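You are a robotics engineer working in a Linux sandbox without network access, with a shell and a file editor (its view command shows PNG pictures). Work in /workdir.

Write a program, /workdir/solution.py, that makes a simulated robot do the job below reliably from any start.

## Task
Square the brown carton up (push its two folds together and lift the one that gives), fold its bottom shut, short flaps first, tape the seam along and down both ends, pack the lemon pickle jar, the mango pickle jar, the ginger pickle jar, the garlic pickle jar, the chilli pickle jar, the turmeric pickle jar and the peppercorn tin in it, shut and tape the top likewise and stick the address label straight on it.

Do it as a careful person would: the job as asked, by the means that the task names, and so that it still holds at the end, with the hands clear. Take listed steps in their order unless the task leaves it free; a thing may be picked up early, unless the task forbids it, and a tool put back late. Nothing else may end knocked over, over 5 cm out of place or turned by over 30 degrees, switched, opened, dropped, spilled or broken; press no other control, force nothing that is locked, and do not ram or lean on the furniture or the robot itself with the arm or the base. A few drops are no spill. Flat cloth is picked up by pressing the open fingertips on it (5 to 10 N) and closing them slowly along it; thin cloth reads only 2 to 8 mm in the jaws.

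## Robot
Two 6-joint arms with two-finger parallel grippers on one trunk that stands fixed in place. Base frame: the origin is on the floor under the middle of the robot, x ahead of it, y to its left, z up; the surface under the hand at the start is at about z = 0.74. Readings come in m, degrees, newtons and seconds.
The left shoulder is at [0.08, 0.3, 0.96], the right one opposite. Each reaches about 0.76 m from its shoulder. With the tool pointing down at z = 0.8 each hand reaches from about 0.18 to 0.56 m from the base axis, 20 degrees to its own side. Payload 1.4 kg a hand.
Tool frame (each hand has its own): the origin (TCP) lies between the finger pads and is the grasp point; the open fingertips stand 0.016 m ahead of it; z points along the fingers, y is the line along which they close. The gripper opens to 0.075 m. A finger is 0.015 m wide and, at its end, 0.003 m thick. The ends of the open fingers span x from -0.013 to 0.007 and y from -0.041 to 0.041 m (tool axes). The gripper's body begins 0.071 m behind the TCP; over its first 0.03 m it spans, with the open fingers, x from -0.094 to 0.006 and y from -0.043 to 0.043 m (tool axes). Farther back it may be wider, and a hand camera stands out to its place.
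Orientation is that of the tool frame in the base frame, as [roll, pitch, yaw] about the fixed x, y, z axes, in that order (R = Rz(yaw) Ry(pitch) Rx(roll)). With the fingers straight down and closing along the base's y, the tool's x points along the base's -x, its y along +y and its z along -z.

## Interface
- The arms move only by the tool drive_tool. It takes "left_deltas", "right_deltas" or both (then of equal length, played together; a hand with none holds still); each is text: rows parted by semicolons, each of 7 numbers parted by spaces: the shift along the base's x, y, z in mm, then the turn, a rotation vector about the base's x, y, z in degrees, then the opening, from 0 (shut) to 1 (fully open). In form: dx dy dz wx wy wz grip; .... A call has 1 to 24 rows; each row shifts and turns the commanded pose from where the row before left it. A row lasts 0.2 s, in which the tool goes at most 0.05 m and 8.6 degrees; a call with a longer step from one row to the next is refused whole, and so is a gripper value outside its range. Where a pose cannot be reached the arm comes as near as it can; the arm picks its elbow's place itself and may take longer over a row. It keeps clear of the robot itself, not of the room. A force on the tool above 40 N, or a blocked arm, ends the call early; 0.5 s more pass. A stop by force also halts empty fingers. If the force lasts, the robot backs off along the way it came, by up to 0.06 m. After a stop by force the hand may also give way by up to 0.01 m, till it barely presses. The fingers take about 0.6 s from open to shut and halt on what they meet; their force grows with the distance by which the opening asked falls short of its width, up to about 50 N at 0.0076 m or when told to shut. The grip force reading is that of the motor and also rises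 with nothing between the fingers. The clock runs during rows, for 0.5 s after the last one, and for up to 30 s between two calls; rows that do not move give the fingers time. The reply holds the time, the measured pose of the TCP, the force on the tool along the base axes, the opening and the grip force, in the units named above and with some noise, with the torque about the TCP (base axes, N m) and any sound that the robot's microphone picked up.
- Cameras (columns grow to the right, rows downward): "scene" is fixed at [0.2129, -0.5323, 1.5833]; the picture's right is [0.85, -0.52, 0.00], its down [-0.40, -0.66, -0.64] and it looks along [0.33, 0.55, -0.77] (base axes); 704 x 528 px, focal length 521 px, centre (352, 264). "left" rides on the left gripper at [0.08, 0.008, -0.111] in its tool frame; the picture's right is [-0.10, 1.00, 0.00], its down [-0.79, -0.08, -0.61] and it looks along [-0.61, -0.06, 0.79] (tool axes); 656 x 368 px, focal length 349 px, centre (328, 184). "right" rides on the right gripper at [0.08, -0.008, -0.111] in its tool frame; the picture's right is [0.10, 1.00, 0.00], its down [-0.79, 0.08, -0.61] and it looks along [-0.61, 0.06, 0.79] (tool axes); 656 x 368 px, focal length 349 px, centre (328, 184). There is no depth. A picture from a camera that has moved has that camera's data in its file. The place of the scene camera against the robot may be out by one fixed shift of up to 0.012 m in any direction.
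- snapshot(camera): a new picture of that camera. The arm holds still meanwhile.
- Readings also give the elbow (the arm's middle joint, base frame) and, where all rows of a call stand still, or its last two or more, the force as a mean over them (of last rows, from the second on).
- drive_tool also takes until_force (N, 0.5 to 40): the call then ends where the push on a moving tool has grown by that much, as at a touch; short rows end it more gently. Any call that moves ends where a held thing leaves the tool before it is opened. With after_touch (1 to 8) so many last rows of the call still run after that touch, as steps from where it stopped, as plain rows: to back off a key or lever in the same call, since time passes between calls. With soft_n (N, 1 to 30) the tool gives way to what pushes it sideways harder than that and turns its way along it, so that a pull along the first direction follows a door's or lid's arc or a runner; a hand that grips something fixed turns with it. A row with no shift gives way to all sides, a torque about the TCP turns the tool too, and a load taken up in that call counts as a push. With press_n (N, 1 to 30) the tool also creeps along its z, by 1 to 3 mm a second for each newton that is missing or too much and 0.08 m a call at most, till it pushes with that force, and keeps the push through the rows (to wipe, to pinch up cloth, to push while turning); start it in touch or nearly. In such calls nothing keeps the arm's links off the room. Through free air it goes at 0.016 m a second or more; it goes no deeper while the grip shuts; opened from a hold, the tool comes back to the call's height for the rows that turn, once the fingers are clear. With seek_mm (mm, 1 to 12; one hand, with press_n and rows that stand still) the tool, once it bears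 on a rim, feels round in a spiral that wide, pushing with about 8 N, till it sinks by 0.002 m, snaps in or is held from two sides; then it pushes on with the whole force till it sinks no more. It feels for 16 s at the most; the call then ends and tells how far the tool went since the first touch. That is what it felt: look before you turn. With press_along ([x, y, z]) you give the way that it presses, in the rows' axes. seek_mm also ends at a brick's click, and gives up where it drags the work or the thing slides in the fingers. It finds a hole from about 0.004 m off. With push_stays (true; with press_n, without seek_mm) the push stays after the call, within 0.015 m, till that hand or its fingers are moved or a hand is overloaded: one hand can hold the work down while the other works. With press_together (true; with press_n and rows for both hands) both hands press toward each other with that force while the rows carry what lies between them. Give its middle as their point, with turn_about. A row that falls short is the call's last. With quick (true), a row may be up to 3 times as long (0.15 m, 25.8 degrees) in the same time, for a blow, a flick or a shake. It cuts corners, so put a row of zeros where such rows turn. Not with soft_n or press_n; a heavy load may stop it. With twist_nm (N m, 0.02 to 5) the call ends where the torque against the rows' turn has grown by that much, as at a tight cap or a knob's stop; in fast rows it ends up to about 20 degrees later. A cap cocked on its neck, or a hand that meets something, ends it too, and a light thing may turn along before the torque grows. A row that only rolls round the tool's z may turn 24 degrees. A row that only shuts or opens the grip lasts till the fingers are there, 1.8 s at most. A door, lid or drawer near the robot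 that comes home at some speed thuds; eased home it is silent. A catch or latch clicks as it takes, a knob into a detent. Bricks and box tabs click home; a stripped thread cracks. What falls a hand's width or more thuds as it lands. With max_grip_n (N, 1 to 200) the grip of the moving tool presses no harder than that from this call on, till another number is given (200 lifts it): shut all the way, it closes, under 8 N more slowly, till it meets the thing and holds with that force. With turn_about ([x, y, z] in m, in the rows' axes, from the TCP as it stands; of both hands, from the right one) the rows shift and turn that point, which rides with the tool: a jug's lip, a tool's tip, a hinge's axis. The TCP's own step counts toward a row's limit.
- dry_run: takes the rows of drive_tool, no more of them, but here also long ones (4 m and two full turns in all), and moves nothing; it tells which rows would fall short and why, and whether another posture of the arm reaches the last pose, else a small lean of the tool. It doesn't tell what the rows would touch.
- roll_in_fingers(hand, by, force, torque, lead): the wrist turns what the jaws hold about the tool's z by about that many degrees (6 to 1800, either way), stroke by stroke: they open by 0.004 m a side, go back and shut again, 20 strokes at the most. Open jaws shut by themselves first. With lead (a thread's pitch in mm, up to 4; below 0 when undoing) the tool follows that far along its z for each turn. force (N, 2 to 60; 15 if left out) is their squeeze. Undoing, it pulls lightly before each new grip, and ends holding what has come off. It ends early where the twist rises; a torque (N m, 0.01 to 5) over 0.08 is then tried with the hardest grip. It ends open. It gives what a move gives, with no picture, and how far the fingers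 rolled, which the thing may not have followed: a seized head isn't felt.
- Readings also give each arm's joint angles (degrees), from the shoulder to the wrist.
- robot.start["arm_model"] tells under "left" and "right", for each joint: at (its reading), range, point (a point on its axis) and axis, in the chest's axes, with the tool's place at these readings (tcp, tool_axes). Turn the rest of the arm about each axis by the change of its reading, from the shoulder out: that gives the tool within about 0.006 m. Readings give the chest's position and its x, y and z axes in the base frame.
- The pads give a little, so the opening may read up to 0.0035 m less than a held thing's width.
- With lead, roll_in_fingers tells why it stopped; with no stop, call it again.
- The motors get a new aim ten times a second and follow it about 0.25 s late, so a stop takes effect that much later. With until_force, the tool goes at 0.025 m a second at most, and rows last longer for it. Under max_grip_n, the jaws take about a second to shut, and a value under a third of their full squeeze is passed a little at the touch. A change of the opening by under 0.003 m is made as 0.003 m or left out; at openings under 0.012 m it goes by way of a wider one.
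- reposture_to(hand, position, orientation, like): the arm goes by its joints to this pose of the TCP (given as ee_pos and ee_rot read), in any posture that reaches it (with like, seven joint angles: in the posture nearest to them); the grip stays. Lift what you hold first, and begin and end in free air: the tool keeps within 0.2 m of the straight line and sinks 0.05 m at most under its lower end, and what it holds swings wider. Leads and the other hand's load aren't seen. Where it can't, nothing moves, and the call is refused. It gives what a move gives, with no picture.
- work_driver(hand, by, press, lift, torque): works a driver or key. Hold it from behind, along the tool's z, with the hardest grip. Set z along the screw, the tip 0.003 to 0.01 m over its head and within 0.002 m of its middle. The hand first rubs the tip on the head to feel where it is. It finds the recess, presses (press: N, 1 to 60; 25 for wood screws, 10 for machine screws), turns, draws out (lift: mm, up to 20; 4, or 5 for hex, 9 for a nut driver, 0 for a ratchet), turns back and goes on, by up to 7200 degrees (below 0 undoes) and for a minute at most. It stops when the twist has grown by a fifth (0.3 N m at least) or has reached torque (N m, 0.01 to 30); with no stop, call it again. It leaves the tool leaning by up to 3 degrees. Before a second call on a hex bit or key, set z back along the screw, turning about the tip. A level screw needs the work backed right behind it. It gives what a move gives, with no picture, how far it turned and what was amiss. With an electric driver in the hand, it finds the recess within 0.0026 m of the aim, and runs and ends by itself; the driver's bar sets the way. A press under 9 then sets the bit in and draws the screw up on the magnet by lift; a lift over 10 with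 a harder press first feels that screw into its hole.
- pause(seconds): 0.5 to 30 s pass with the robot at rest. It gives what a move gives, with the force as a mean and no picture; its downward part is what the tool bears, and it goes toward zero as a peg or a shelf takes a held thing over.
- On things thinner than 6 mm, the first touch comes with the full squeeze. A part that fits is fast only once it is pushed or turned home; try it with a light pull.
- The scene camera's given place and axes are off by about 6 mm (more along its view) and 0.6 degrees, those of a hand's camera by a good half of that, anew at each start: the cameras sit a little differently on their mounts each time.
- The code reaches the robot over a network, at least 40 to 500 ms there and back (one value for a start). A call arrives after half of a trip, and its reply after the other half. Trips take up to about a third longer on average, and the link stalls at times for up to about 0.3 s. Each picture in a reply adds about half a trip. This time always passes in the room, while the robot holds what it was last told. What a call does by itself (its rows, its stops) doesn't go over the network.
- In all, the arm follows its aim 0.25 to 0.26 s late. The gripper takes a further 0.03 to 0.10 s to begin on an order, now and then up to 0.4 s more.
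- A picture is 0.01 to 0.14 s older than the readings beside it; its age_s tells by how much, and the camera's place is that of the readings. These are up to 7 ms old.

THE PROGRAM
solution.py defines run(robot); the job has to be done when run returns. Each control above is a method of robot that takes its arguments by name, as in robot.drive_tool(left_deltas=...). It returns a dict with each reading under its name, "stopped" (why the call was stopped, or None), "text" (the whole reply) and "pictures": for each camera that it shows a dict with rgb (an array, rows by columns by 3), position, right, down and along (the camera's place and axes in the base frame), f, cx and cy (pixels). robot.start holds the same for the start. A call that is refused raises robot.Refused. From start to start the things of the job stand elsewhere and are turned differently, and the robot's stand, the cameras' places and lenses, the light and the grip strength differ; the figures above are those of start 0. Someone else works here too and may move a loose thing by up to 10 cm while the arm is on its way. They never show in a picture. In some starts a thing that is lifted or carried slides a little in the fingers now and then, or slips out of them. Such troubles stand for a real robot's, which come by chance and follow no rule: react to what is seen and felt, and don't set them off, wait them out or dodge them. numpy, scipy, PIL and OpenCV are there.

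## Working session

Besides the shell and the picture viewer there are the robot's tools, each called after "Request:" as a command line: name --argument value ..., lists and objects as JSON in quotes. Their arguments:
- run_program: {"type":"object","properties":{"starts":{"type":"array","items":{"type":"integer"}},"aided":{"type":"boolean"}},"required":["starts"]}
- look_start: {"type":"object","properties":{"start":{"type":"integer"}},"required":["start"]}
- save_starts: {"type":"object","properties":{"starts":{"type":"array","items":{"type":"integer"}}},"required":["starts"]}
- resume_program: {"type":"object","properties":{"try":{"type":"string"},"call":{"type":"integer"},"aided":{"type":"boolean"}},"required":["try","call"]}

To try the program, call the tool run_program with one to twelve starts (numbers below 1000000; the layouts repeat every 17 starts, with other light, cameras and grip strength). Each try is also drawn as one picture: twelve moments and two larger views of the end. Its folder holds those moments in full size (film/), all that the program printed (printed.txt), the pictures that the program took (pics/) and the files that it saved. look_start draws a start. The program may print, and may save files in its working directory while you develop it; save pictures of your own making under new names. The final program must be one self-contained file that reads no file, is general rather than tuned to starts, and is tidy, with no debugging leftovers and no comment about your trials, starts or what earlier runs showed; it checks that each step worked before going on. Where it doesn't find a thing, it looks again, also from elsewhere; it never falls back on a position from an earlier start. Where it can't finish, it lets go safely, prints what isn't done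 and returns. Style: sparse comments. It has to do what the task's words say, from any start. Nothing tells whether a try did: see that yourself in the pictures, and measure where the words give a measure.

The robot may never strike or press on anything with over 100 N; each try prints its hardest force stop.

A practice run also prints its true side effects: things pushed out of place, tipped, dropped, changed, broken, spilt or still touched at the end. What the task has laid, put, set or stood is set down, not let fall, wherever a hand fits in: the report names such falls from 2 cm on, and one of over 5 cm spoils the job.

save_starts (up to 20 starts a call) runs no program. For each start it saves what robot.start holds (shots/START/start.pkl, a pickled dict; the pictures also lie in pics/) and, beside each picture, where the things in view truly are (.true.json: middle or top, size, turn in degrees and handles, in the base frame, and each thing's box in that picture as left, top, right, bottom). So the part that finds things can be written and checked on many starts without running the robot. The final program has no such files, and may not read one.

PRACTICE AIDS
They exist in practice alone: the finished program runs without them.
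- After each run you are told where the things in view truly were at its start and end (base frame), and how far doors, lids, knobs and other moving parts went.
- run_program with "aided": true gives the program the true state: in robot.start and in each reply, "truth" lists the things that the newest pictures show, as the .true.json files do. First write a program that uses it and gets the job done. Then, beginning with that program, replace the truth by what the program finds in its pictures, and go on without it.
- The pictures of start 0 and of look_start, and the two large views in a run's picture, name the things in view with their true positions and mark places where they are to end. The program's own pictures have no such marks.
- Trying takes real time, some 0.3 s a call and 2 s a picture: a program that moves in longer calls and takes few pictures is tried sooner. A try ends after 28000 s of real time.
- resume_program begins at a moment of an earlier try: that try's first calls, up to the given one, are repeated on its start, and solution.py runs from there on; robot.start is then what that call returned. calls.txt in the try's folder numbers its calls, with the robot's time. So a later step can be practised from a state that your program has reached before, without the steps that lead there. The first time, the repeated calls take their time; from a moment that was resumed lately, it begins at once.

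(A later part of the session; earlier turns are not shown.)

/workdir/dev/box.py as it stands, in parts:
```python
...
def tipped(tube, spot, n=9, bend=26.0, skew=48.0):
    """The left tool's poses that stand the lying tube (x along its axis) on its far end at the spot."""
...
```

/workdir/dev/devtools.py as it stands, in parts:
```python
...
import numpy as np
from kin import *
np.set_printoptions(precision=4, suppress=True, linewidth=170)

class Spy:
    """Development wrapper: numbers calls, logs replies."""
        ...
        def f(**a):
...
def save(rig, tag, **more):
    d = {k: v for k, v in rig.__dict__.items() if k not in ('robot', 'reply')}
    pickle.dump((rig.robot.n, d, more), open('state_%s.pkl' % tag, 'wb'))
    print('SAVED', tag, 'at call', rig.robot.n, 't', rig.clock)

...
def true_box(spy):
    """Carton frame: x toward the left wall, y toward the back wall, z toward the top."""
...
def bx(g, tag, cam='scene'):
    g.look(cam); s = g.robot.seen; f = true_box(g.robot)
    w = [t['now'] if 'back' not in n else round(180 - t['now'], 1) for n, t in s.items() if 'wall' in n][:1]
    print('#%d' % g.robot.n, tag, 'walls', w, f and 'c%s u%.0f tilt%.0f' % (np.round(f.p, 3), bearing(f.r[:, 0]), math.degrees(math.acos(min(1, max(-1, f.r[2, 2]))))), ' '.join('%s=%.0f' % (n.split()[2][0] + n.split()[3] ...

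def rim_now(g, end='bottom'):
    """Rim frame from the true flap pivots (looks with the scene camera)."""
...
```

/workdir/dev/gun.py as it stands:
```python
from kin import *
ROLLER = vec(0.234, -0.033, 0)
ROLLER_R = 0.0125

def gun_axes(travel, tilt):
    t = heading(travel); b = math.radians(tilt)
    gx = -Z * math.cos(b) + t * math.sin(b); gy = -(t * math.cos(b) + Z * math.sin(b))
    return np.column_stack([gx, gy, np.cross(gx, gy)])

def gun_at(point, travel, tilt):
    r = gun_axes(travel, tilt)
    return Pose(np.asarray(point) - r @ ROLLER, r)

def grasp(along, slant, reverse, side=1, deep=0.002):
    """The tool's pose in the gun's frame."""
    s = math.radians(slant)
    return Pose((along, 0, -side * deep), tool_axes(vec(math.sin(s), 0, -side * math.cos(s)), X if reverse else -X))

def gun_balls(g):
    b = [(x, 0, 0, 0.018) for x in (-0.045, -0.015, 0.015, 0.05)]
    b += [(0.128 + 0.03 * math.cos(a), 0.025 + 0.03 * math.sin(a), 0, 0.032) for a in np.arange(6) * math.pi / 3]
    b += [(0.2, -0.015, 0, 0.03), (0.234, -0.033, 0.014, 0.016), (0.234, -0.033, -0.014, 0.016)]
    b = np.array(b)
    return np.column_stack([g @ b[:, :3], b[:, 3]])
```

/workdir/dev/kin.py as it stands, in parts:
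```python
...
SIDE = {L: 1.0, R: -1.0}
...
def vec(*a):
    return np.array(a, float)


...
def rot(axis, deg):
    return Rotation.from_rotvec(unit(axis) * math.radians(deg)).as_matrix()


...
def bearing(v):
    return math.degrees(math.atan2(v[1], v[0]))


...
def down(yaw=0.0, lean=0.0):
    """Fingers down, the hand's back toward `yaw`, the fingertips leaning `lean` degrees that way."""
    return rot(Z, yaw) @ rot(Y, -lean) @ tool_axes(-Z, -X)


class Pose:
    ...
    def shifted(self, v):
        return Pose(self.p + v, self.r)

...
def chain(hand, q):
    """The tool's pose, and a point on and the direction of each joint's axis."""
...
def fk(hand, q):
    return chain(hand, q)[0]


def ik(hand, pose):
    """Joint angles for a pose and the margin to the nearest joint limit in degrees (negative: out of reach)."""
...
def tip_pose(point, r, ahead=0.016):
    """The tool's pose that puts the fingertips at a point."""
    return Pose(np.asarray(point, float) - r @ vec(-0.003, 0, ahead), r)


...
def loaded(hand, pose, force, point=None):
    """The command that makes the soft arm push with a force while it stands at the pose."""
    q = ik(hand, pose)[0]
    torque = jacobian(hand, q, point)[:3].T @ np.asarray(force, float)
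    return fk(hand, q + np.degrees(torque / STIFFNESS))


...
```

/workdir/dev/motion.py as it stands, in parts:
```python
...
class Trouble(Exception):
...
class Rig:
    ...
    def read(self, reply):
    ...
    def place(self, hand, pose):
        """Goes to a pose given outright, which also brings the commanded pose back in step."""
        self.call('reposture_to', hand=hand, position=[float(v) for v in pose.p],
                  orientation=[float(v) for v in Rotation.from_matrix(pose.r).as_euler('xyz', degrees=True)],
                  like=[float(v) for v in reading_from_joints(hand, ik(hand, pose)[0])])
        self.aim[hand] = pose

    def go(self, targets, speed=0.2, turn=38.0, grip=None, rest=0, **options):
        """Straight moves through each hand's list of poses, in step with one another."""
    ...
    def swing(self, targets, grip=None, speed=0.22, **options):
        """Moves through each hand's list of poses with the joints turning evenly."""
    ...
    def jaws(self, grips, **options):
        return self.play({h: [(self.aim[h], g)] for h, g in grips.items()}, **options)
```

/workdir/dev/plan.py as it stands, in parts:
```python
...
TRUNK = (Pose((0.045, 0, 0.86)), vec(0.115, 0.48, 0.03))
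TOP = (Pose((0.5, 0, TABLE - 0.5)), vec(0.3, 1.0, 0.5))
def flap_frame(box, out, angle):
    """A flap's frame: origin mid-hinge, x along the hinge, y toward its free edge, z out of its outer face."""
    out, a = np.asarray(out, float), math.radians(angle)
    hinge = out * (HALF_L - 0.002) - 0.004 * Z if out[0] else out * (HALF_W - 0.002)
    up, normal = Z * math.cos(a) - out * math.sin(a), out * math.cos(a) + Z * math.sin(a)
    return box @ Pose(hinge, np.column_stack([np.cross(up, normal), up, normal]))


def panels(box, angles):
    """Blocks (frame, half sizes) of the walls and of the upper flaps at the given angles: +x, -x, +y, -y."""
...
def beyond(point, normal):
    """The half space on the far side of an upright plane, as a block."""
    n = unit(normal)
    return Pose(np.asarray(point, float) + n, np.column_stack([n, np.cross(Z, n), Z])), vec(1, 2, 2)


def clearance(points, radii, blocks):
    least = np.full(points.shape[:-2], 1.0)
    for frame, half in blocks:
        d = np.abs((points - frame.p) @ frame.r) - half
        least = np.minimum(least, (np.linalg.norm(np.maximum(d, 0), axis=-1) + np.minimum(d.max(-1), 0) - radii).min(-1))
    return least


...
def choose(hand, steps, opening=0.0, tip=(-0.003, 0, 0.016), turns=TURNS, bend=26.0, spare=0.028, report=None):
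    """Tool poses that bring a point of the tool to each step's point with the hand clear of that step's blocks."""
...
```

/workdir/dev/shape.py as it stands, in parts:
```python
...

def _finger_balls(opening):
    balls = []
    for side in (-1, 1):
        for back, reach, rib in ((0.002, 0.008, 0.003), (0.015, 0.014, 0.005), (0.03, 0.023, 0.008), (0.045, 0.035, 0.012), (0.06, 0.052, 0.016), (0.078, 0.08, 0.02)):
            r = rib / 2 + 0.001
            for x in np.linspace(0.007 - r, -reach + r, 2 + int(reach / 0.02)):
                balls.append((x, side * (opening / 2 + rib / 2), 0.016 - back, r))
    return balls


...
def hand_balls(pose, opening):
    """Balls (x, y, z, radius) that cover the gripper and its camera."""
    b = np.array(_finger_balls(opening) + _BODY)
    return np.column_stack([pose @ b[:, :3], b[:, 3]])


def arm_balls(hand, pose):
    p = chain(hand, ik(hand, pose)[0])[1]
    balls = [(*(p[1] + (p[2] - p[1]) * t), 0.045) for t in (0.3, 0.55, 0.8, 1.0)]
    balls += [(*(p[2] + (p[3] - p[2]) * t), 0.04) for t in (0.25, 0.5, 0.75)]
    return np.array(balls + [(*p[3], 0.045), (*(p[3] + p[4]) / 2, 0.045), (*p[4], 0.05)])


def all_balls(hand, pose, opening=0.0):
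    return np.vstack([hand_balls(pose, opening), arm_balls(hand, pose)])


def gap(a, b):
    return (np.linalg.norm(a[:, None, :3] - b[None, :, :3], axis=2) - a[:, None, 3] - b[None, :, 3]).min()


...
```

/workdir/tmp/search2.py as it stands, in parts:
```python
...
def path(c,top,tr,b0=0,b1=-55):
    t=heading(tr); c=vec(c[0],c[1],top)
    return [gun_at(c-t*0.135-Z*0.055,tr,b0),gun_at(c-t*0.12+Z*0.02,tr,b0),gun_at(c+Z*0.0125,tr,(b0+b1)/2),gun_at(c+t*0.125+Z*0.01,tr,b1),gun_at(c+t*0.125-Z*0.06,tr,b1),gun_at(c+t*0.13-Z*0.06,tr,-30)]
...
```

```bash
cd /workdir; python - <<'P'
s=open('dev/shape.py').read()
s=s.replace('''def _finger_balls(opening):''','''@functools.lru_cache(None)
def _finger_balls(opening):''').replace("from kin import *","from kin import *\nimport functools")
s=s.replace("b = np.array(_finger_balls(opening) + _BODY)","b = np.array(_finger_balls(round(opening, 3)) + _BODY)")
s=s.replace('''    p = chain(hand, ik(hand, pose)[0])[1]
''','''    _, p, axes = chain(hand, ik(hand, pose)[0])
''').replace("(*p[4], 0.05)])","(*p[4], 0.045), (*(p[4] + 0.06 * axes[4]), 0.04)])")
open('dev/shape.py','w').write(s)
P
cat >> dev/plan.py <<'P'


def route(hand, start, goal, blocks, other, opening, held=None):
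    """Poses to swing through from start to goal, lifted over what is in the way; None if there is no clear way."""
    def room(q):
        pose = fk(hand, q)
        balls = np.vstack([hand_balls(pose, opening), arm_balls(hand, pose)[5:]])
        if held is not None:
            balls = np.vstack([balls, np.column_stack([pose @ held[:, :3], held[:, 3]])])
        return min(float(clearance(balls[:, :3], balls[:, 3], blocks + [TRUNK, TOP])), gap(balls, other))

    def clear(a, b):
        key = (tuple(a), tuple(b))
        if key not in known:
            ts = np.linspace(0, 1, 3 + int(np.abs(b - a).max() / 6))
            known[key] = all(room(q) > min(0.02, near[0] + 0.1 * np.linalg.norm(fk(hand, q).p - start.p), near[1] + 0.1 * np.linalg.norm(fk(hand, q).p - goal.p))
                             for q in a + (b - a) * ts[1:-1, None])
        return known[key]

    def lifts(pose, q):
        out = [(0, q)]
        for dz in (0.05, 0.1, 0.16):
            up, margin = ik(hand, pose.shifted(dz * Z))
            if margin > 5:
                out.append((dz, up))
        return out + [(0.007 * d, q - vec(0, d, 0, 0, 0, 0)) for d in (12, 24, 36) if q[1] - d > -45]

    qa, qb = ik(hand, start)[0], ik(hand, goal)[0]
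    near, known = (room(qa) - 0.003, room(qb) - 0.003), {}
    for _, a, b in sorted(((da + db, a, b) for da, a in lifts(start, qa) for db, b in lifts(goal, qb)), key=lambda c: c[0]):
        if (a is qa or clear(qa, a)) and (b is qb or clear(b, qb)) and clear(a, b):
            return [fk(hand, q) for q in (a, b) if q is not qa and q is not qb] + [goal]
    return None
P
cat > dev/job.py <<'P'
from motion import *
from plan import *
from gun import *


class Job(Rig):
    blocks = {}
    held = {}

    def travel(self, targets, grip=None):
        paths = {}
        for h, goal in targets.items():
            o = R if h == L else L
            opening = 0.075 * max(self.grip[h], (grip or {}).get(h, 0))
            paths[h] = route(h, self.aim[h], goal, list(self.blocks.values()), all_balls(o, targets.get(o, self.aim[o]), 0.075), opening, self.held.get(h))
            if paths[h] is None:
                raise Trouble('no clear way for the %s hand' % h)
        return self.swing(paths, grip)
P
cat > solution.py <<'P'
import sys; sys.path.insert(0,'/workdir/dev')
from job import *
from devtools import *
def run(robot):
    g=Job(Spy(robot,61))
    g.place(L,g.pose[L]); g.place(R,tip_pose(vec(0.3,-0.45,0.9),down(0,10)))
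    bx(g,'start'); f=true_box(g.robot)
    tube=Pose(f.p,rot(Z,bearing(f.r[:,2])))
    g.blocks={'box':(tube,vec(0.13,0.115,0.085))}
    spot=Pose((0.42,-0.0,0.916),rot(Z,115))
    a,b,c=tipped(tube,spot,bend=22)
    print([round(ik(L,p)[1]) for p in [a]+b+c])
    back=a.shifted(vec(-0.05,-0.05,0.005))
    g.travel({L:back},grip={L:0.9}); bx(g,'back')
    g.go({L:a},speed=0.1,rest=1); bx(g,'at')
    g.go({L:b[0]},grip={L:0},speed=0.03,rest=2); bx(g,'shut')
    g.go({L:b[1:]},speed=0.12,turn=25,rest=1); bx(g,'up')
    g.go({L:c},speed=0.08,turn=25,rest=1); bx(g,'down'); save(g,'down')
    g.jaws({L:0.4}); g.go({L:c[-1].shifted(-0.06*c[-1].r[:,2])}); bx(g,'free'); save(g,'up')
    box=rim_now(g); print(box)
    g.blocks={'box':(box,vec(0.115,0.085,0.085))}
    A=(-30,-10,10,25,40,70,100,125,140); P={}
    for h in (L,R):
        out=X*SIDE[h]
        steps=[(flap_frame(box,out,a)@vec(0,0.06,0.008),panels(box,(max(a,0),max(a,0),0,0))+[beyond(box.p,box.r@-out)]) for a in A]
        P[h]=choose(h,steps)
        P[h]=[loaded(h,p,-flap_frame(box,out,a).r[:,2]*np.clip(a*0.06,0,2.5)) for p,a in zip(P[h],A)]
    g.travel({h:P[h][0].shifted(box.r@X*SIDE[h]*0.02) for h in P},grip={L:0,R:0}); bx(g,'far')
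    save(g,'far')
    for k,a in enumerate(A):
        g.go({h:P[h][k] for h in P},speed=0.08,rest=1); bx(g,'fold %d'%a); print('   F',np.round(g.force[L],1),np.round(g.force[R],1),[np.round((g.pose[h].p-g.aim[h].p)*1000) for h in P])
    save(g,'in')
    g.go({h:P[h][3].shifted(Z*0.01) for h in (L,R)},speed=0.1); bx(g,'free'); bx(g,'free'); save(g,'short')
P
```

```text
(no output)
```

Request:
resume_program --try "028_start6" --call 61 --aided true

```text
start 6: the program ran to its end; ended at 155 s after 42 calls; force stops 0; side effects: pc mango on the floor; pc mango was dropped, not set down; picture: runs/029_start6/film.png
truly, at the start (base frame, m): brown carton middle [0.435, 0.03, 0.742], turned -90.0 degrees; lemon pickle jar middle [0.26, 0.24, 0.775], turned -124.0 degrees; brown carton inside top [0.393, 0.03, 0.823], turned -90.0 degrees; mango pickle jar middle [0.376, 0.186, 0.775], turned -51.0 degrees; ginger pickle jar middle [0.609, 0.344, 0.775], turned -44.0 degrees; garlic pickle jar middle [0.402, 0.403, 0.775], turned 85.0 degrees; chilli pickle jar middle [0.565, 0.22, 0.775], turned 149.0 degrees; turmeric pickle jar middle [0.604, 0.131, 0.775], turned -24.0 degrees; peppercorn tin middle [0.643, 0.263, 0.766], turned 78.0 degrees; address label middle [0.65, -0.31, 0.815], turned -90.0 degrees; brown carton back bottom flap middle [0.346, -0.13, 0.751], turned to 0.0 degrees (shut 90.0, open 0.0); brown carton front bottom flap middle [0.346, 0.03, 0.742], turned to 0.0 degrees (shut 90.0, open 0.0); brown carton left bottom flap middle [0.35, 0.06, 0.748], turned to 0.0 degrees (shut 90.0, open 0.0); brown carton right bottom flap middle [0.35, -0.16, 0.745], turned to -0.0 degrees (shut 90.0, open 0.0); brown carton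 back wall middle [0.435, -0.13, 0.751], turned to 178.0 degrees (shut 90.0, open 0.0); brown carton left wall middle [0.435, 0.06, 0.748], turned to 2.0 degrees (shut 90.0, open 0.0)
truly, at the end (base frame, m): brown carton middle [0.355, 0.05, 0.857], turned -59.0 degrees; lemon pickle jar middle [0.26, 0.24, 0.775], turned -124.0 degrees; mango pickle jar middle [0.23, 0.473, 0.025], turned -90.0 degrees; ginger pickle jar middle [0.609, 0.344, 0.775], turned -44.0 degrees; garlic pickle jar middle [0.402, 0.403, 0.775], turned 85.0 degrees; chilli pickle jar middle [0.565, 0.22, 0.775], turned 149.0 degrees; turmeric pickle jar middle [0.604, 0.131, 0.775], turned -24.0 degrees; peppercorn tin middle [0.643, 0.263, 0.766], turned 78.0 degrees; address label middle [0.65, -0.31, 0.815], turned -90.0 degrees; brown carton front bottom flap middle [0.431, 0.096, 0.857], turned to -0.3 degrees (shut 90.0, open 0.0); brown carton front top flap middle [0.279, 0.004, 0.856], turned to 1.4 degrees (shut 90.0, open 0.0); brown carton right wall middle [0.443, -0.095, 0.801], turned to 44.2 degrees (shut 90.0, open 0.0); brown carton left wall middle [0.327, 0.096, 0.798], turned to 44.2 degrees (shut 90.0, open 0.0); brown carton right top flap middle [0.37, -0.139, 0.801], turned to -0.9 degrees (shut 90.0, open 0.0); brown carton left bottom flap middle [0.4, 0.14, 0.798], turned to 0.3 degrees (shut 90.0, open 0.0); brown carton right bottom flap middle [0.515, -0.051, 0.801], turned to -0.5 degrees (shut 90.0, open 0.0)
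truly, parts that move: brown carton back bottom flap turns from 90 (shut) to 0 (open) degrees: 0 at the start, -8.8 to 6.8 on the way, 1 at the end; brown carton front bottom flap turns from 90 (shut) to 0 (open) degrees: 0 at the start, -0.3 to 0.4 on the way, -0.3 at the end; brown carton left bottom flap turns from 90 (shut) to 0 (open) degrees: 0 at the start, 0 to 0.3 on the way, 0.3 at the end; brown carton right bottom flap turns from 90 (shut) to 0 (open) degrees: -0 at the start, -1.5 to 5.5 on the way, -0.5 at the end; brown carton back wall turns from 90 (shut) to 0 (open) degrees: 178 at the start, 45 to 178 on the way, 135.8 at the end; brown carton left wall turns from 90 (shut) to 0 (open) degrees: 2 at the start, 2 to 135 on the way, 44.2 at the end; brown carton back top flap turns from 90 (shut) to 0 (open) degrees: -0.8 at the start, -0.8 to 8.6 on the way, 1.1 at the end; brown carton right wall turns from 90 (shut) to 0 (open) degrees: 135 at the start, 31.4 to 135 on the way, 44.2 at the end
5] u115 tilt175 bb=7 bt=4 fb=0 lb=-0 rb=-0 
SAVED down at call 76 t 122.8
  [77 drive_tool]  {'left hand out of reach, approached as far as the arm can': "row 1 (row 1: the arm can't take that pose from this posture; short by 0.0 m and 4.0 degrees)"}
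#79 free walls [89.9] c[ 0.406 -0.001  0.869] u117 tilt179 bb=-1 bt=2 fb=0 lb=-0 rb=-0 
SAVED up at call 79 t 126.4
Pose([ 0.405  -0.002   0.9168], z[0. 0. 1.] x[-0.451  0.892  0.   ])
#82 far walls [83.3] c[0.305 0.059 0.87 ] u120 tilt179 bb=1 bt=2 fb=0 lb=-0 lt=1 rb=-0 
SAVED far at call 82 t 133.4
#84 fold -30 walls [83.3] c[0.319 0.042 0.869] u120 tilt179 bb=1 bt=2 fb=0 lb=-0 rb=-0 rt=-0 
   F [-4.4  5.7 11.6] [3.7 0.4 1. ] [array([16., -1., 36.]), array([ 2.,  0., -2.])]
#86 fold -10 walls [79.0] c[0.325 0.03  0.868] u117 tilt178 bb=1 bt=1 fb=0 lb=-0 rb=-0 rt=-0 
   F [-2.2  4.6  6. ] [4.4 0.2 1. ] [array([16., -2., 27.]), array([ 1.,  1., -5.])]
#88 fold 10 walls [71.8] c[0.326 0.022 0.869] u114 tilt180 bb=1 fb=0 lb=-0 rb=-0 
   F [-3.2  3.   4.9] [ 4.1  1.1 -0.7] [array([14., -1., 24.]), array([ 1.,  1., -5.])]
#90 fold 25 walls [68.7] c[0.331 0.012 0.869] u113 tilt180 bb=1 fb=0 lb=-0 rb=-0 
   F [-3.1  4.8  6.3] [5.8 0.4 0.6] [array([13.,  0., 27.]), array([ 1.,  0., -5.])]
#92 fold 40 walls [67.3] c[0.334 0.011 0.869] u112 tilt180 bb=0 fb=0 lb=-0 rb=6 
   F [-7.7 10.3  9.1] [ 3.9 -2.3  3.3] [array([11., 10., 36.]), array([11., -7.,  4.])]
#94 fold 70 walls [42.2] c[0.365 0.033 0.871] u107 tilt175 bb=-2 fb=0 lb=-0 rb=5 rt=-1 
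   F [-4.7 10.9 16.8] [-2.2 -5.7  0.5] [array([29., 13., 57.]), array([ 12., -15.,   7.])]
#96 fold 100 walls [31.4] c[0.399 0.019 0.871] u105 tilt163 bb=4 bt=8 fb=0 lb=-0 rb=-2 rt=-5 
   F [ 0.8  8.8 16.2] [-1.6 -2.3  1.6] [array([71., 12., 79.]), array([14., -3., 16.])]
  [97 drive_tool] stopped in row 3 (left hand): the held thing left the tool; the commanded pose is now the measured one 
#98 fold 125 walls [44.7] c[ 0.387 -0.     0.795] u120 tilt93 bb=1 bt=1 fb=-0 ft=1 lb=0 rb=-0 rt=-1 
   F [-0.7  0.  -0.1] [ 0.7  0.4 -0.7] [array([0., 0., 0.]), array([ 1., -1.,  1.])]
#100 fold 140 walls [44.2] c[0.377 0.014 0.793] u121 tilt90 fb=-0 ft=1 lb=0 lt=-0 rb=-0 rt=-1 
   F [-0.9  0.9 -0.1] [-4.6 -2.2 -1.1] [array([-8.,  1., -2.]), array([ 1., -1.,  5.])]
SAVED in at call 100 t 151.3
#102 free walls [44.2] c[0.379 0.017 0.788] u119 tilt95 fb=-0 ft=1 lb=0 rb=-0 rt=-1 
#103 free walls [44.2] c[0.379 0.017 0.788] u119 tilt95 fb=-0 ft=1 lb=0 rb=-0 rt=-1 
SAVED short at call 103 t 153.7
```

```bash
cd /workdir; ls; ls dev dev/tmp tmp 2>/dev/null; wc -l dev/*.py; cat dev/kin.py
```

```text
dev
pics
runs
shots
solution.py
start0
tmp
dev:
__pycache__
box.py
devtools.py
gun.py
job.py
kin.py
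layouts.py
motion.py
plan.py
shape.py
viz.py

tmp:
__pycache__
a.png
b.png
c.png
chk1.py
chk2.py
d.png
lay.py
m.png
m.sh
mont.py
search1.py
search2.py
   31 dev/box.py
   97 dev/devtools.py
   24 dev/gun.py
   18 dev/job.py
  198 dev/kin.py
    7 dev/layouts.py
  141 dev/motion.py
  113 dev/plan.py
   49 dev/shape.py
   25 dev/viz.py
  703 total
import math
import numpy as np
import cv2
from scipy.spatial.transform import Rotation, Slerp
from scipy.optimize import least_squares

L, R = 'left', 'right'
SIDE = {L: 1.0, R: -1.0}
X, Y, Z = np.eye(3)
TABLE = 0.74


def vec(*a):
    return np.array(a, float)


def unit(v):
    v = np.asarray(v, float)
    return v / np.linalg.norm(v)


def rot(axis, deg):
    return Rotation.from_rotvec(unit(axis) * math.radians(deg)).as_matrix()


def rexp(v):
    return Rotation.from_rotvec(v).as_matrix()


def rlog(m):
    return Rotation.from_matrix(m).as_rotvec()


def angle_between(a, b):
    return math.degrees(np.linalg.norm(rlog(a @ b.T)))


def wrap(deg, period=360.0):
    return (deg + period / 2) % period - period / 2


def heading(deg):
    return vec(math.cos(math.radians(deg)), math.sin(math.radians(deg)), 0)


def bearing(v):
    return math.degrees(math.atan2(v[1], v[0]))


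def tool_axes(z, x):
    """Tool orientation with the fingers along z and the camera side toward x."""
    z = unit(z)
    x = unit(np.asarray(x, float) - z * np.dot(x, z))
    return np.column_stack([x, np.cross(z, x), z])


def down(yaw=0.0, lean=0.0):
    """Fingers down, the hand's back toward `yaw`, the fingertips leaning `lean` degrees that way."""
    return rot(Z, yaw) @ rot(Y, -lean) @ tool_axes(-Z, -X)


class Pose:
    def __init__(self, p=(0, 0, 0), r=None):
        self.p = np.array(p, float)
        self.r = np.eye(3) if r is None else np.array(r, float)

    def __matmul__(self, o):
        if isinstance(o, Pose):
            return Pose(self.p + self.r @ o.p, self.r @ o.r)
        return np.asarray(o, float) @ self.r.T + self.p

    def inv(self):
        return Pose(-self.r.T @ self.p, self.r.T)

    def shifted(self, v):
        return Pose(self.p + v, self.r)

    def turned(self, m, about=None):
        c = self.p if about is None else np.asarray(about, float)
        return Pose(c + m @ (self.p - c), m @ self.r)

    def toward(self, o, t):
        return Pose(self.p + t * (o.p - self.p), rexp(t * rlog(o.r @ self.r.T)) @ self.r)

    def __repr__(self):
        return 'Pose(%s, z%s x%s)' % (np.round(self.p, 4), np.round(self.r[:, 2], 3), np.round(self.r[:, 0], 3))


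# Joints: base yaw (to the left), shoulder, elbow, wrist pitch, wrist yaw (to the left), roll.
UPPER, FORE, FORE_TILT, WRIST = 0.264, math.hypot(0.245, 0.06), math.degrees(math.atan2(0.06, 0.245)), 0.074
WRIST_TO_TCP = vec(0.044, 0, 0.1663)
Q_LOW = vec(-148, -88, 2, -88, -88, -118)
Q_HIGH = vec(148, 118, 175, 88, 88, 118)


def joints_from_reading(hand, a):
    s = -SIDE[hand]
    return vec(s * a[0], a[1], a[3], a[4], -s * (a[5] - 90), s * a[6])


def reading_from_joints(hand, q):
    s = -SIDE[hand]
    return [s * q[0], q[1], 0.0, q[2], q[3], 90 - s * q[4], s * q[5]]


def _turn(i, deg):
    c, s = math.cos(math.radians(deg)), math.sin(math.radians(deg))
    if i == 0:
        return np.array([[1, 0, 0], [0, c, -s], [0, s, c]])
    if i == 1:
        return np.array([[c, 0, s], [0, 1, 0], [-s, 0, c]])
    return np.array([[c, -s, 0], [s, c, 0], [0, 0, 1]])


def chain(hand, q):
    """The tool's pose, and a point on and the direction of each joint's axis."""
    base = vec(0.06, 0.3 * SIDE[hand], 0.96)
    r1 = _turn(2, q[0])
    shoulder = base + 0.02 * r1[:, 0]
    r2 = r1 @ _turn(1, q[1])
    elbow = shoulder + UPPER * r2[:, 2]
    r3 = r2 @ _turn(1, q[2] - 90)
    pitch = elbow + r3 @ vec(0.245, 0, 0.06)
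    r4 = r3 @ _turn(1, q[3])
    wrist = pitch + WRIST * r4[:, 0]
    r5 = r4 @ _turn(2, q[4])
    r6 = r5 @ _turn(0, q[5]) @ np.array([[0, 0, 1], [0, 1, 0], [-1, 0, 0]])
    points = np.array([base, shoulder, elbow, pitch, wrist, wrist])
    axes = np.array([Z, r1[:, 1], r1[:, 1], r1[:, 1], r4[:, 2], r5[:, 0]])
    return Pose(wrist + r6 @ WRIST_TO_TCP, r6), points, axes


def fk(hand, q):
    return chain(hand, q)[0]


def ik(hand, pose):
    """Joint angles for a pose and the margin to the nearest joint limit in degrees (negative: out of reach)."""
    w = pose.p - pose.r @ WRIST_TO_TCP - vec(0.06, 0.3 * SIDE[hand], 0.96)
    q1 = bearing(w)
    m = _turn(2, -q1) @ pose.r
    zx, zy, zz = m[:, 2]
    q5 = math.degrees(math.asin(max(-1.0, min(1.0, zy))))
    dip = math.degrees(math.atan2(-zz, zx))
    a = math.hypot(w[0], w[1]) - 0.02 - WRIST * math.cos(math.radians(dip))
    b = w[2] + WRIST * math.sin(math.radians(dip))
    d = math.hypot(a, b)
    c = (d * d - UPPER ** 2 - FORE ** 2) / (2 * UPPER * FORE)
    bend = math.acos(max(-1.0, min(1.0, c)))
    q2 = math.degrees(math.atan2(a, b) - math.atan2(FORE * math.sin(bend), UPPER + FORE * math.cos(bend)))
    q3 = math.degrees(bend) + FORE_TILT
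    q4 = wrap(dip + 90 - q2 - q3)
    rest = (_turn(1, dip) @ _turn(2, q5)).T @ m
    q6 = math.degrees(math.atan2(rest[2, 1], rest[1, 1]))
    q = vec(q1, q2, q3, q4, q5, q6)
    margin = min((q - Q_LOW).min(), (Q_HIGH - q).min(), (UPPER + FORE - 0.004 - d) * 500)
    return q, margin


def jacobian(hand, q, point=None):
    pose, points, axes = chain(hand, q)
    p = pose.p if point is None else point
    return np.vstack([np.cross(axes, p - points).T, axes.T])


def tip_pose(point, r, ahead=0.016):
    """The tool's pose that puts the fingertips at a point."""
    return Pose(np.asarray(point, float) - r @ vec(-0.003, 0, ahead), r)


STIFFNESS = vec(80, 80, 80, 20, 10, 10)


def loaded(hand, pose, force, point=None):
    """The command that makes the soft arm push with a force while it stands at the pose."""
    q = ik(hand, pose)[0]
    torque = jacobian(hand, q, point)[:3].T @ np.asarray(force, float)
    return fk(hand, q + np.degrees(torque / STIFFNESS))


def camera_mount(hand):
    s = SIDE[hand]
    axes = np.column_stack([(-0.097 * s, 0.995, 0), (-0.788, -0.077 * s, -0.611), (-0.608, -0.06 * s, 0.792)])
    return Pose((0.0803, 0.008 * s, -0.110), Rotation.from_matrix(axes).as_matrix())


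def viewing(hand, eye, target, below):
    """The tool's pose that puts its camera at `eye`, looking at `target`, the picture's down toward `below`."""
    along = unit(np.asarray(target, float) - eye)
    d = unit(np.asarray(below, float) - along * np.dot(below, along))
    return Pose(eye, np.column_stack([np.cross(d, along), d, along])) @ camera_mount(hand).inv()


def palm(hand, yaw, roll, dip=25.0, ahead=15.0):
    """Fingers pointing inward at an end wall of a box that faces `yaw`, rolled about the box's long axis."""
    s = SIDE[hand]
    z = rot(Z, s * ahead) @ vec(0, -s * math.cos(math.radians(dip)), -math.sin(math.radians(dip)))
    return rot(Z, yaw) @ rot(z, -s * roll) @ tool_axes(z, np.cross(z, Y) * -np.sign(np.cross(z, Y)[0]))
```

```bash
cd /workdir; cat dev/motion.py dev/shape.py
```

```text
from kin import *
import re


class Trouble(Exception):
    pass


class Camera:
    def __init__(self, shot, pose=None):
        self.rgb = shot['rgb']
        self.f, self.cx, self.cy = shot['f'], shot['cx'], shot['cy']
        axes = np.column_stack([shot['right'], shot['down'], shot['along']])
        self.pose = pose or Pose(shot['position'], Rotation.from_matrix(axes).as_matrix())

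    def project(self, pts):
        c = (np.asarray(pts, float) - self.pose.p) @ self.pose.r
        z = np.maximum(c[..., 2], 1e-4)
        return np.stack([self.cx + self.f * c[..., 0] / z, self.cy + self.f * c[..., 1] / z], -1) - 0.5

    def rays(self, uv):
        uv = np.asarray(uv, float) + 0.5
        d = np.stack([(uv[..., 0] - self.cx) / self.f, (uv[..., 1] - self.cy) / self.f, np.ones(uv.shape[:-1])], -1)
        return d @ self.pose.r.T

    def on_plane(self, uv, z):
        d = self.rays(uv)
        return self.pose.p + d * ((z - self.pose.p[2]) / d[..., 2])[..., None]


class Rig:
    """Both arms: readings, the commanded poses and motion along paths."""

    def __init__(self, robot):
        self.robot = robot
        self.pose, self.q, self.force, self.moment, self.width, self.squeeze = {}, {}, {}, {}, {}, {}
        self.read(robot.start)
        self.aim = dict(self.pose)
        self.grip = {h: min(1.0, self.width[h] / 0.0745) for h in (L, R)}

    def read(self, reply):
        self.reply = reply
        if 'clock' not in reply:
            return
        self.clock = reply['clock']
        for h in (L, R):
            self.pose[h] = Pose(reply[h + '_ee_pos'], Rotation.from_euler('xyz', reply[h + '_ee_rot'], degrees=True).as_matrix())
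            self.q[h] = joints_from_reading(h, reply[h + '_joint angles'])
            self.force[h] = np.array(reply.get(h + '_mean force', reply[h + '_wrist_force']), float)
            self.moment[h] = np.array(reply[h + '_moment'], float)
            self.width[h] = reply[h + '_width']
            self.squeeze[h] = reply[h + '_gripper_force']

    def call(self, name, **args):
        reply = getattr(self.robot, name)(**args)
        self.read(reply)
        return reply

    def look(self, camera):
        return Camera(self.call('snapshot', camera=camera)['pictures'][camera])

    def play(self, paths, **options):
        """Plays lists of (pose, grip), one entry a row; returns why it stopped, or None."""
        n = max(len(p) for p in paths.values())
        paths = {h: list(p) + [p[-1]] * (n - len(p)) for h, p in paths.items()}
        for h, path in paths.items():
            for pose, _ in path:
                q, margin = ik(h, pose)
                if margin < 0:
                    raise Trouble('the %s hand cannot reach %s %s' % (h, pose, np.round(q)))
        for i in range(0, n, 24):
            args, part = {}, {h: [(self.aim[h], self.grip[h])] + path[i:i + 24] for h, path in paths.items()}
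            for h, path in part.items():
                rows = []
                for (at, _), (pose, grip) in zip(path, path[1:]):
                    step = np.r_[(pose.p - at.p) * 1000, np.degrees(rlog(pose.r @ at.r.T))]
                    rows.append(' '.join('%.3f' % v for v in step) + ' %.4f' % grip)
                args[h + '_deltas'] = ';'.join(rows)
            reply = self.call('drive_tool', **args, **options)
            row = re.search(r'row (\d+)', reply['stopped'] or '')
            for h, path in part.items():
                self.aim[h], self.grip[h] = path[-1]
                if row:
                    k = min(int(row.group(1)), len(path) - 1)
                    a, b = path[k - 1][0], path[k][0]
                    d = b.p - a.p
                    t = (self.pose[h].p - a.p) @ d / (d @ d) if d @ d > 1e-8 else 1.0
                    self.aim[h] = Pose(a.p + t * d, a.toward(b, min(1.0, max(0.0, t))).r)
                    self.grip[h] = path[k][1]
                if np.linalg.norm(self.aim[h].p - self.pose[h].p) > 0.012 and reply['stopped']:
                    self.aim[h] = self.pose[h]
            if reply['stopped']:
                return reply['stopped']
            for key, text in reply.items():
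                if 'hand out of reach' in key:
                    short = re.findall(r'short by ([\d.]+) m and ([\d.]+) deg', str(text))
                    if any(float(m) > 0.012 or float(deg) > 10 for m, deg in short):
                        raise Trouble(key)
        return None

    def place(self, hand, pose):
        """Goes to a pose given outright, which also brings the commanded pose back in step."""
        self.call('reposture_to', hand=hand, position=[float(v) for v in pose.p],
                  orientation=[float(v) for v in Rotation.from_matrix(pose.r).as_euler('xyz', degrees=True)],
                  like=[float(v) for v in reading_from_joints(hand, ik(hand, pose)[0])])
        self.aim[hand] = pose

    def go(self, targets, speed=0.2, turn=38.0, grip=None, rest=0, **options):
        """Straight moves through each hand's list of poses, in step with one another."""
        targets = {h: [t] if isinstance(t, Pose) else list(t) for h, t in targets.items()}
        legs = max(len(t) for t in targets.values())
        paths = {h: [] for h in targets}
        grips = {h: (grip or {}).get(h, self.grip[h]) for h in targets}
        at = {h: self.aim[h] for h in targets}
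        for k in range(legs):
            to = {h: t[min(k, len(t) - 1)] for h, t in targets.items()}
            n = max(1, max(math.ceil(max(np.linalg.norm(to[h].p - at[h].p) / speed, angle_between(to[h].r, at[h].r) / turn) / 0.2 - 1e-6) for h in to))
            for h in to:
                paths[h] += [(at[h].toward(to[h], (i + 1) / n), grips[h]) for i in range(n)]
            at = to
        for h in paths:
            paths[h] += [paths[h][-1]] * rest
        return self.play(paths, **options)

    def swing(self, targets, grip=None, speed=0.22, **options):
        """Moves through each hand's list of poses with the joints turning evenly."""
        paths = {}
        for h, poses in targets.items():
            g = (grip or {}).get(h, self.grip[h])
            q, paths[h] = ik(h, self.aim[h])[0], []
            for pose in [poses] if isinstance(poses, Pose) else poses:
                to = ik(h, pose)[0]
                fine = [fk(h, q + (to - q) * t) for t in np.linspace(0, 1, 25)]
                worst = max(max(np.linalg.norm(a.p - b.p) / speed, angle_between(a.r, b.r) / 41.0) for a, b in zip(fine, fine[1:]))
                n = max(1, math.ceil(worst * 24 / 0.2), math.ceil(np.abs(to - q).max() / 12))
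                paths[h] += [(fk(h, q + (to - q) * (i + 1) / n), g) for i in range(n)]
                q = to
        return self.play(paths, **options)

    def jaws(self, grips, **options):
        return self.play({h: [(self.aim[h], g)] for h, g in grips.items()}, **options)
from kin import *
import functools


@functools.lru_cache(None)
def _finger_balls(opening):
    balls = []
    for side in (-1, 1):
        for back, reach, rib in ((0.002, 0.008, 0.003), (0.015, 0.014, 0.005), (0.03, 0.023, 0.008), (0.045, 0.035, 0.012), (0.06, 0.052, 0.016), (0.078, 0.08, 0.02)):
            r = rib / 2 + 0.001
            for x in np.linspace(0.007 - r, -reach + r, 2 + int(reach / 0.02)):
                balls.append((x, side * (opening / 2 + rib / 2), 0.016 - back, r))
    return balls


_BODY = [(x, y, -0.086, 0.016) for x in (-0.009, -0.044, -0.079) for y in (-0.03, 0, 0.03)]
_BODY += [(-0.044, 0, z, 0.036) for z in (-0.11, -0.14, -0.166)]
_BODY += [(0.02, 0, -0.11, 0.008), (0.045, 0, -0.11, 0.008), (0.08, 0, -0.111, 0.02)]


def hand_balls(pose, opening):
    """Balls (x, y, z, radius) that cover the gripper and its camera."""
    b = np.array(_finger_balls(round(opening, 3)) + _BODY)
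    return np.column_stack([pose @ b[:, :3], b[:, 3]])


def arm_balls(hand, pose):
    _, p, axes = chain(hand, ik(hand, pose)[0])
    balls = [(*(p[1] + (p[2] - p[1]) * t), 0.045) for t in (0.3, 0.55, 0.8, 1.0)]
    balls += [(*(p[2] + (p[3] - p[2]) * t), 0.04) for t in (0.25, 0.5, 0.75)]
    return np.array(balls + [(*p[3], 0.045), (*(p[3] + p[4]) / 2, 0.045), (*p[4], 0.045), (*(p[4] + 0.06 * axes[4]), 0.04)])


def all_balls(hand, pose, opening=0.0):
    return np.vstack([hand_balls(pose, opening), arm_balls(hand, pose)])


def gap(a, b):
    return (np.linalg.norm(a[:, None, :3] - b[None, :, :3], axis=2) - a[:, None, 3] - b[None, :, 3]).min()


def box_gap(balls, frame, low, high):
    p = frame.inv() @ balls[:, :3]
    d = np.maximum(np.asarray(low) - p, p - np.asarray(high))
    return (np.linalg.norm(np.maximum(d, 0), axis=1) + np.minimum(d.max(1), 0) - balls[:, 3]).min()


def trunk_gap(balls):
    return box_gap(balls, Pose(), (-0.07, -0.48, 0.83), (0.16, 0.48, 0.89))
```

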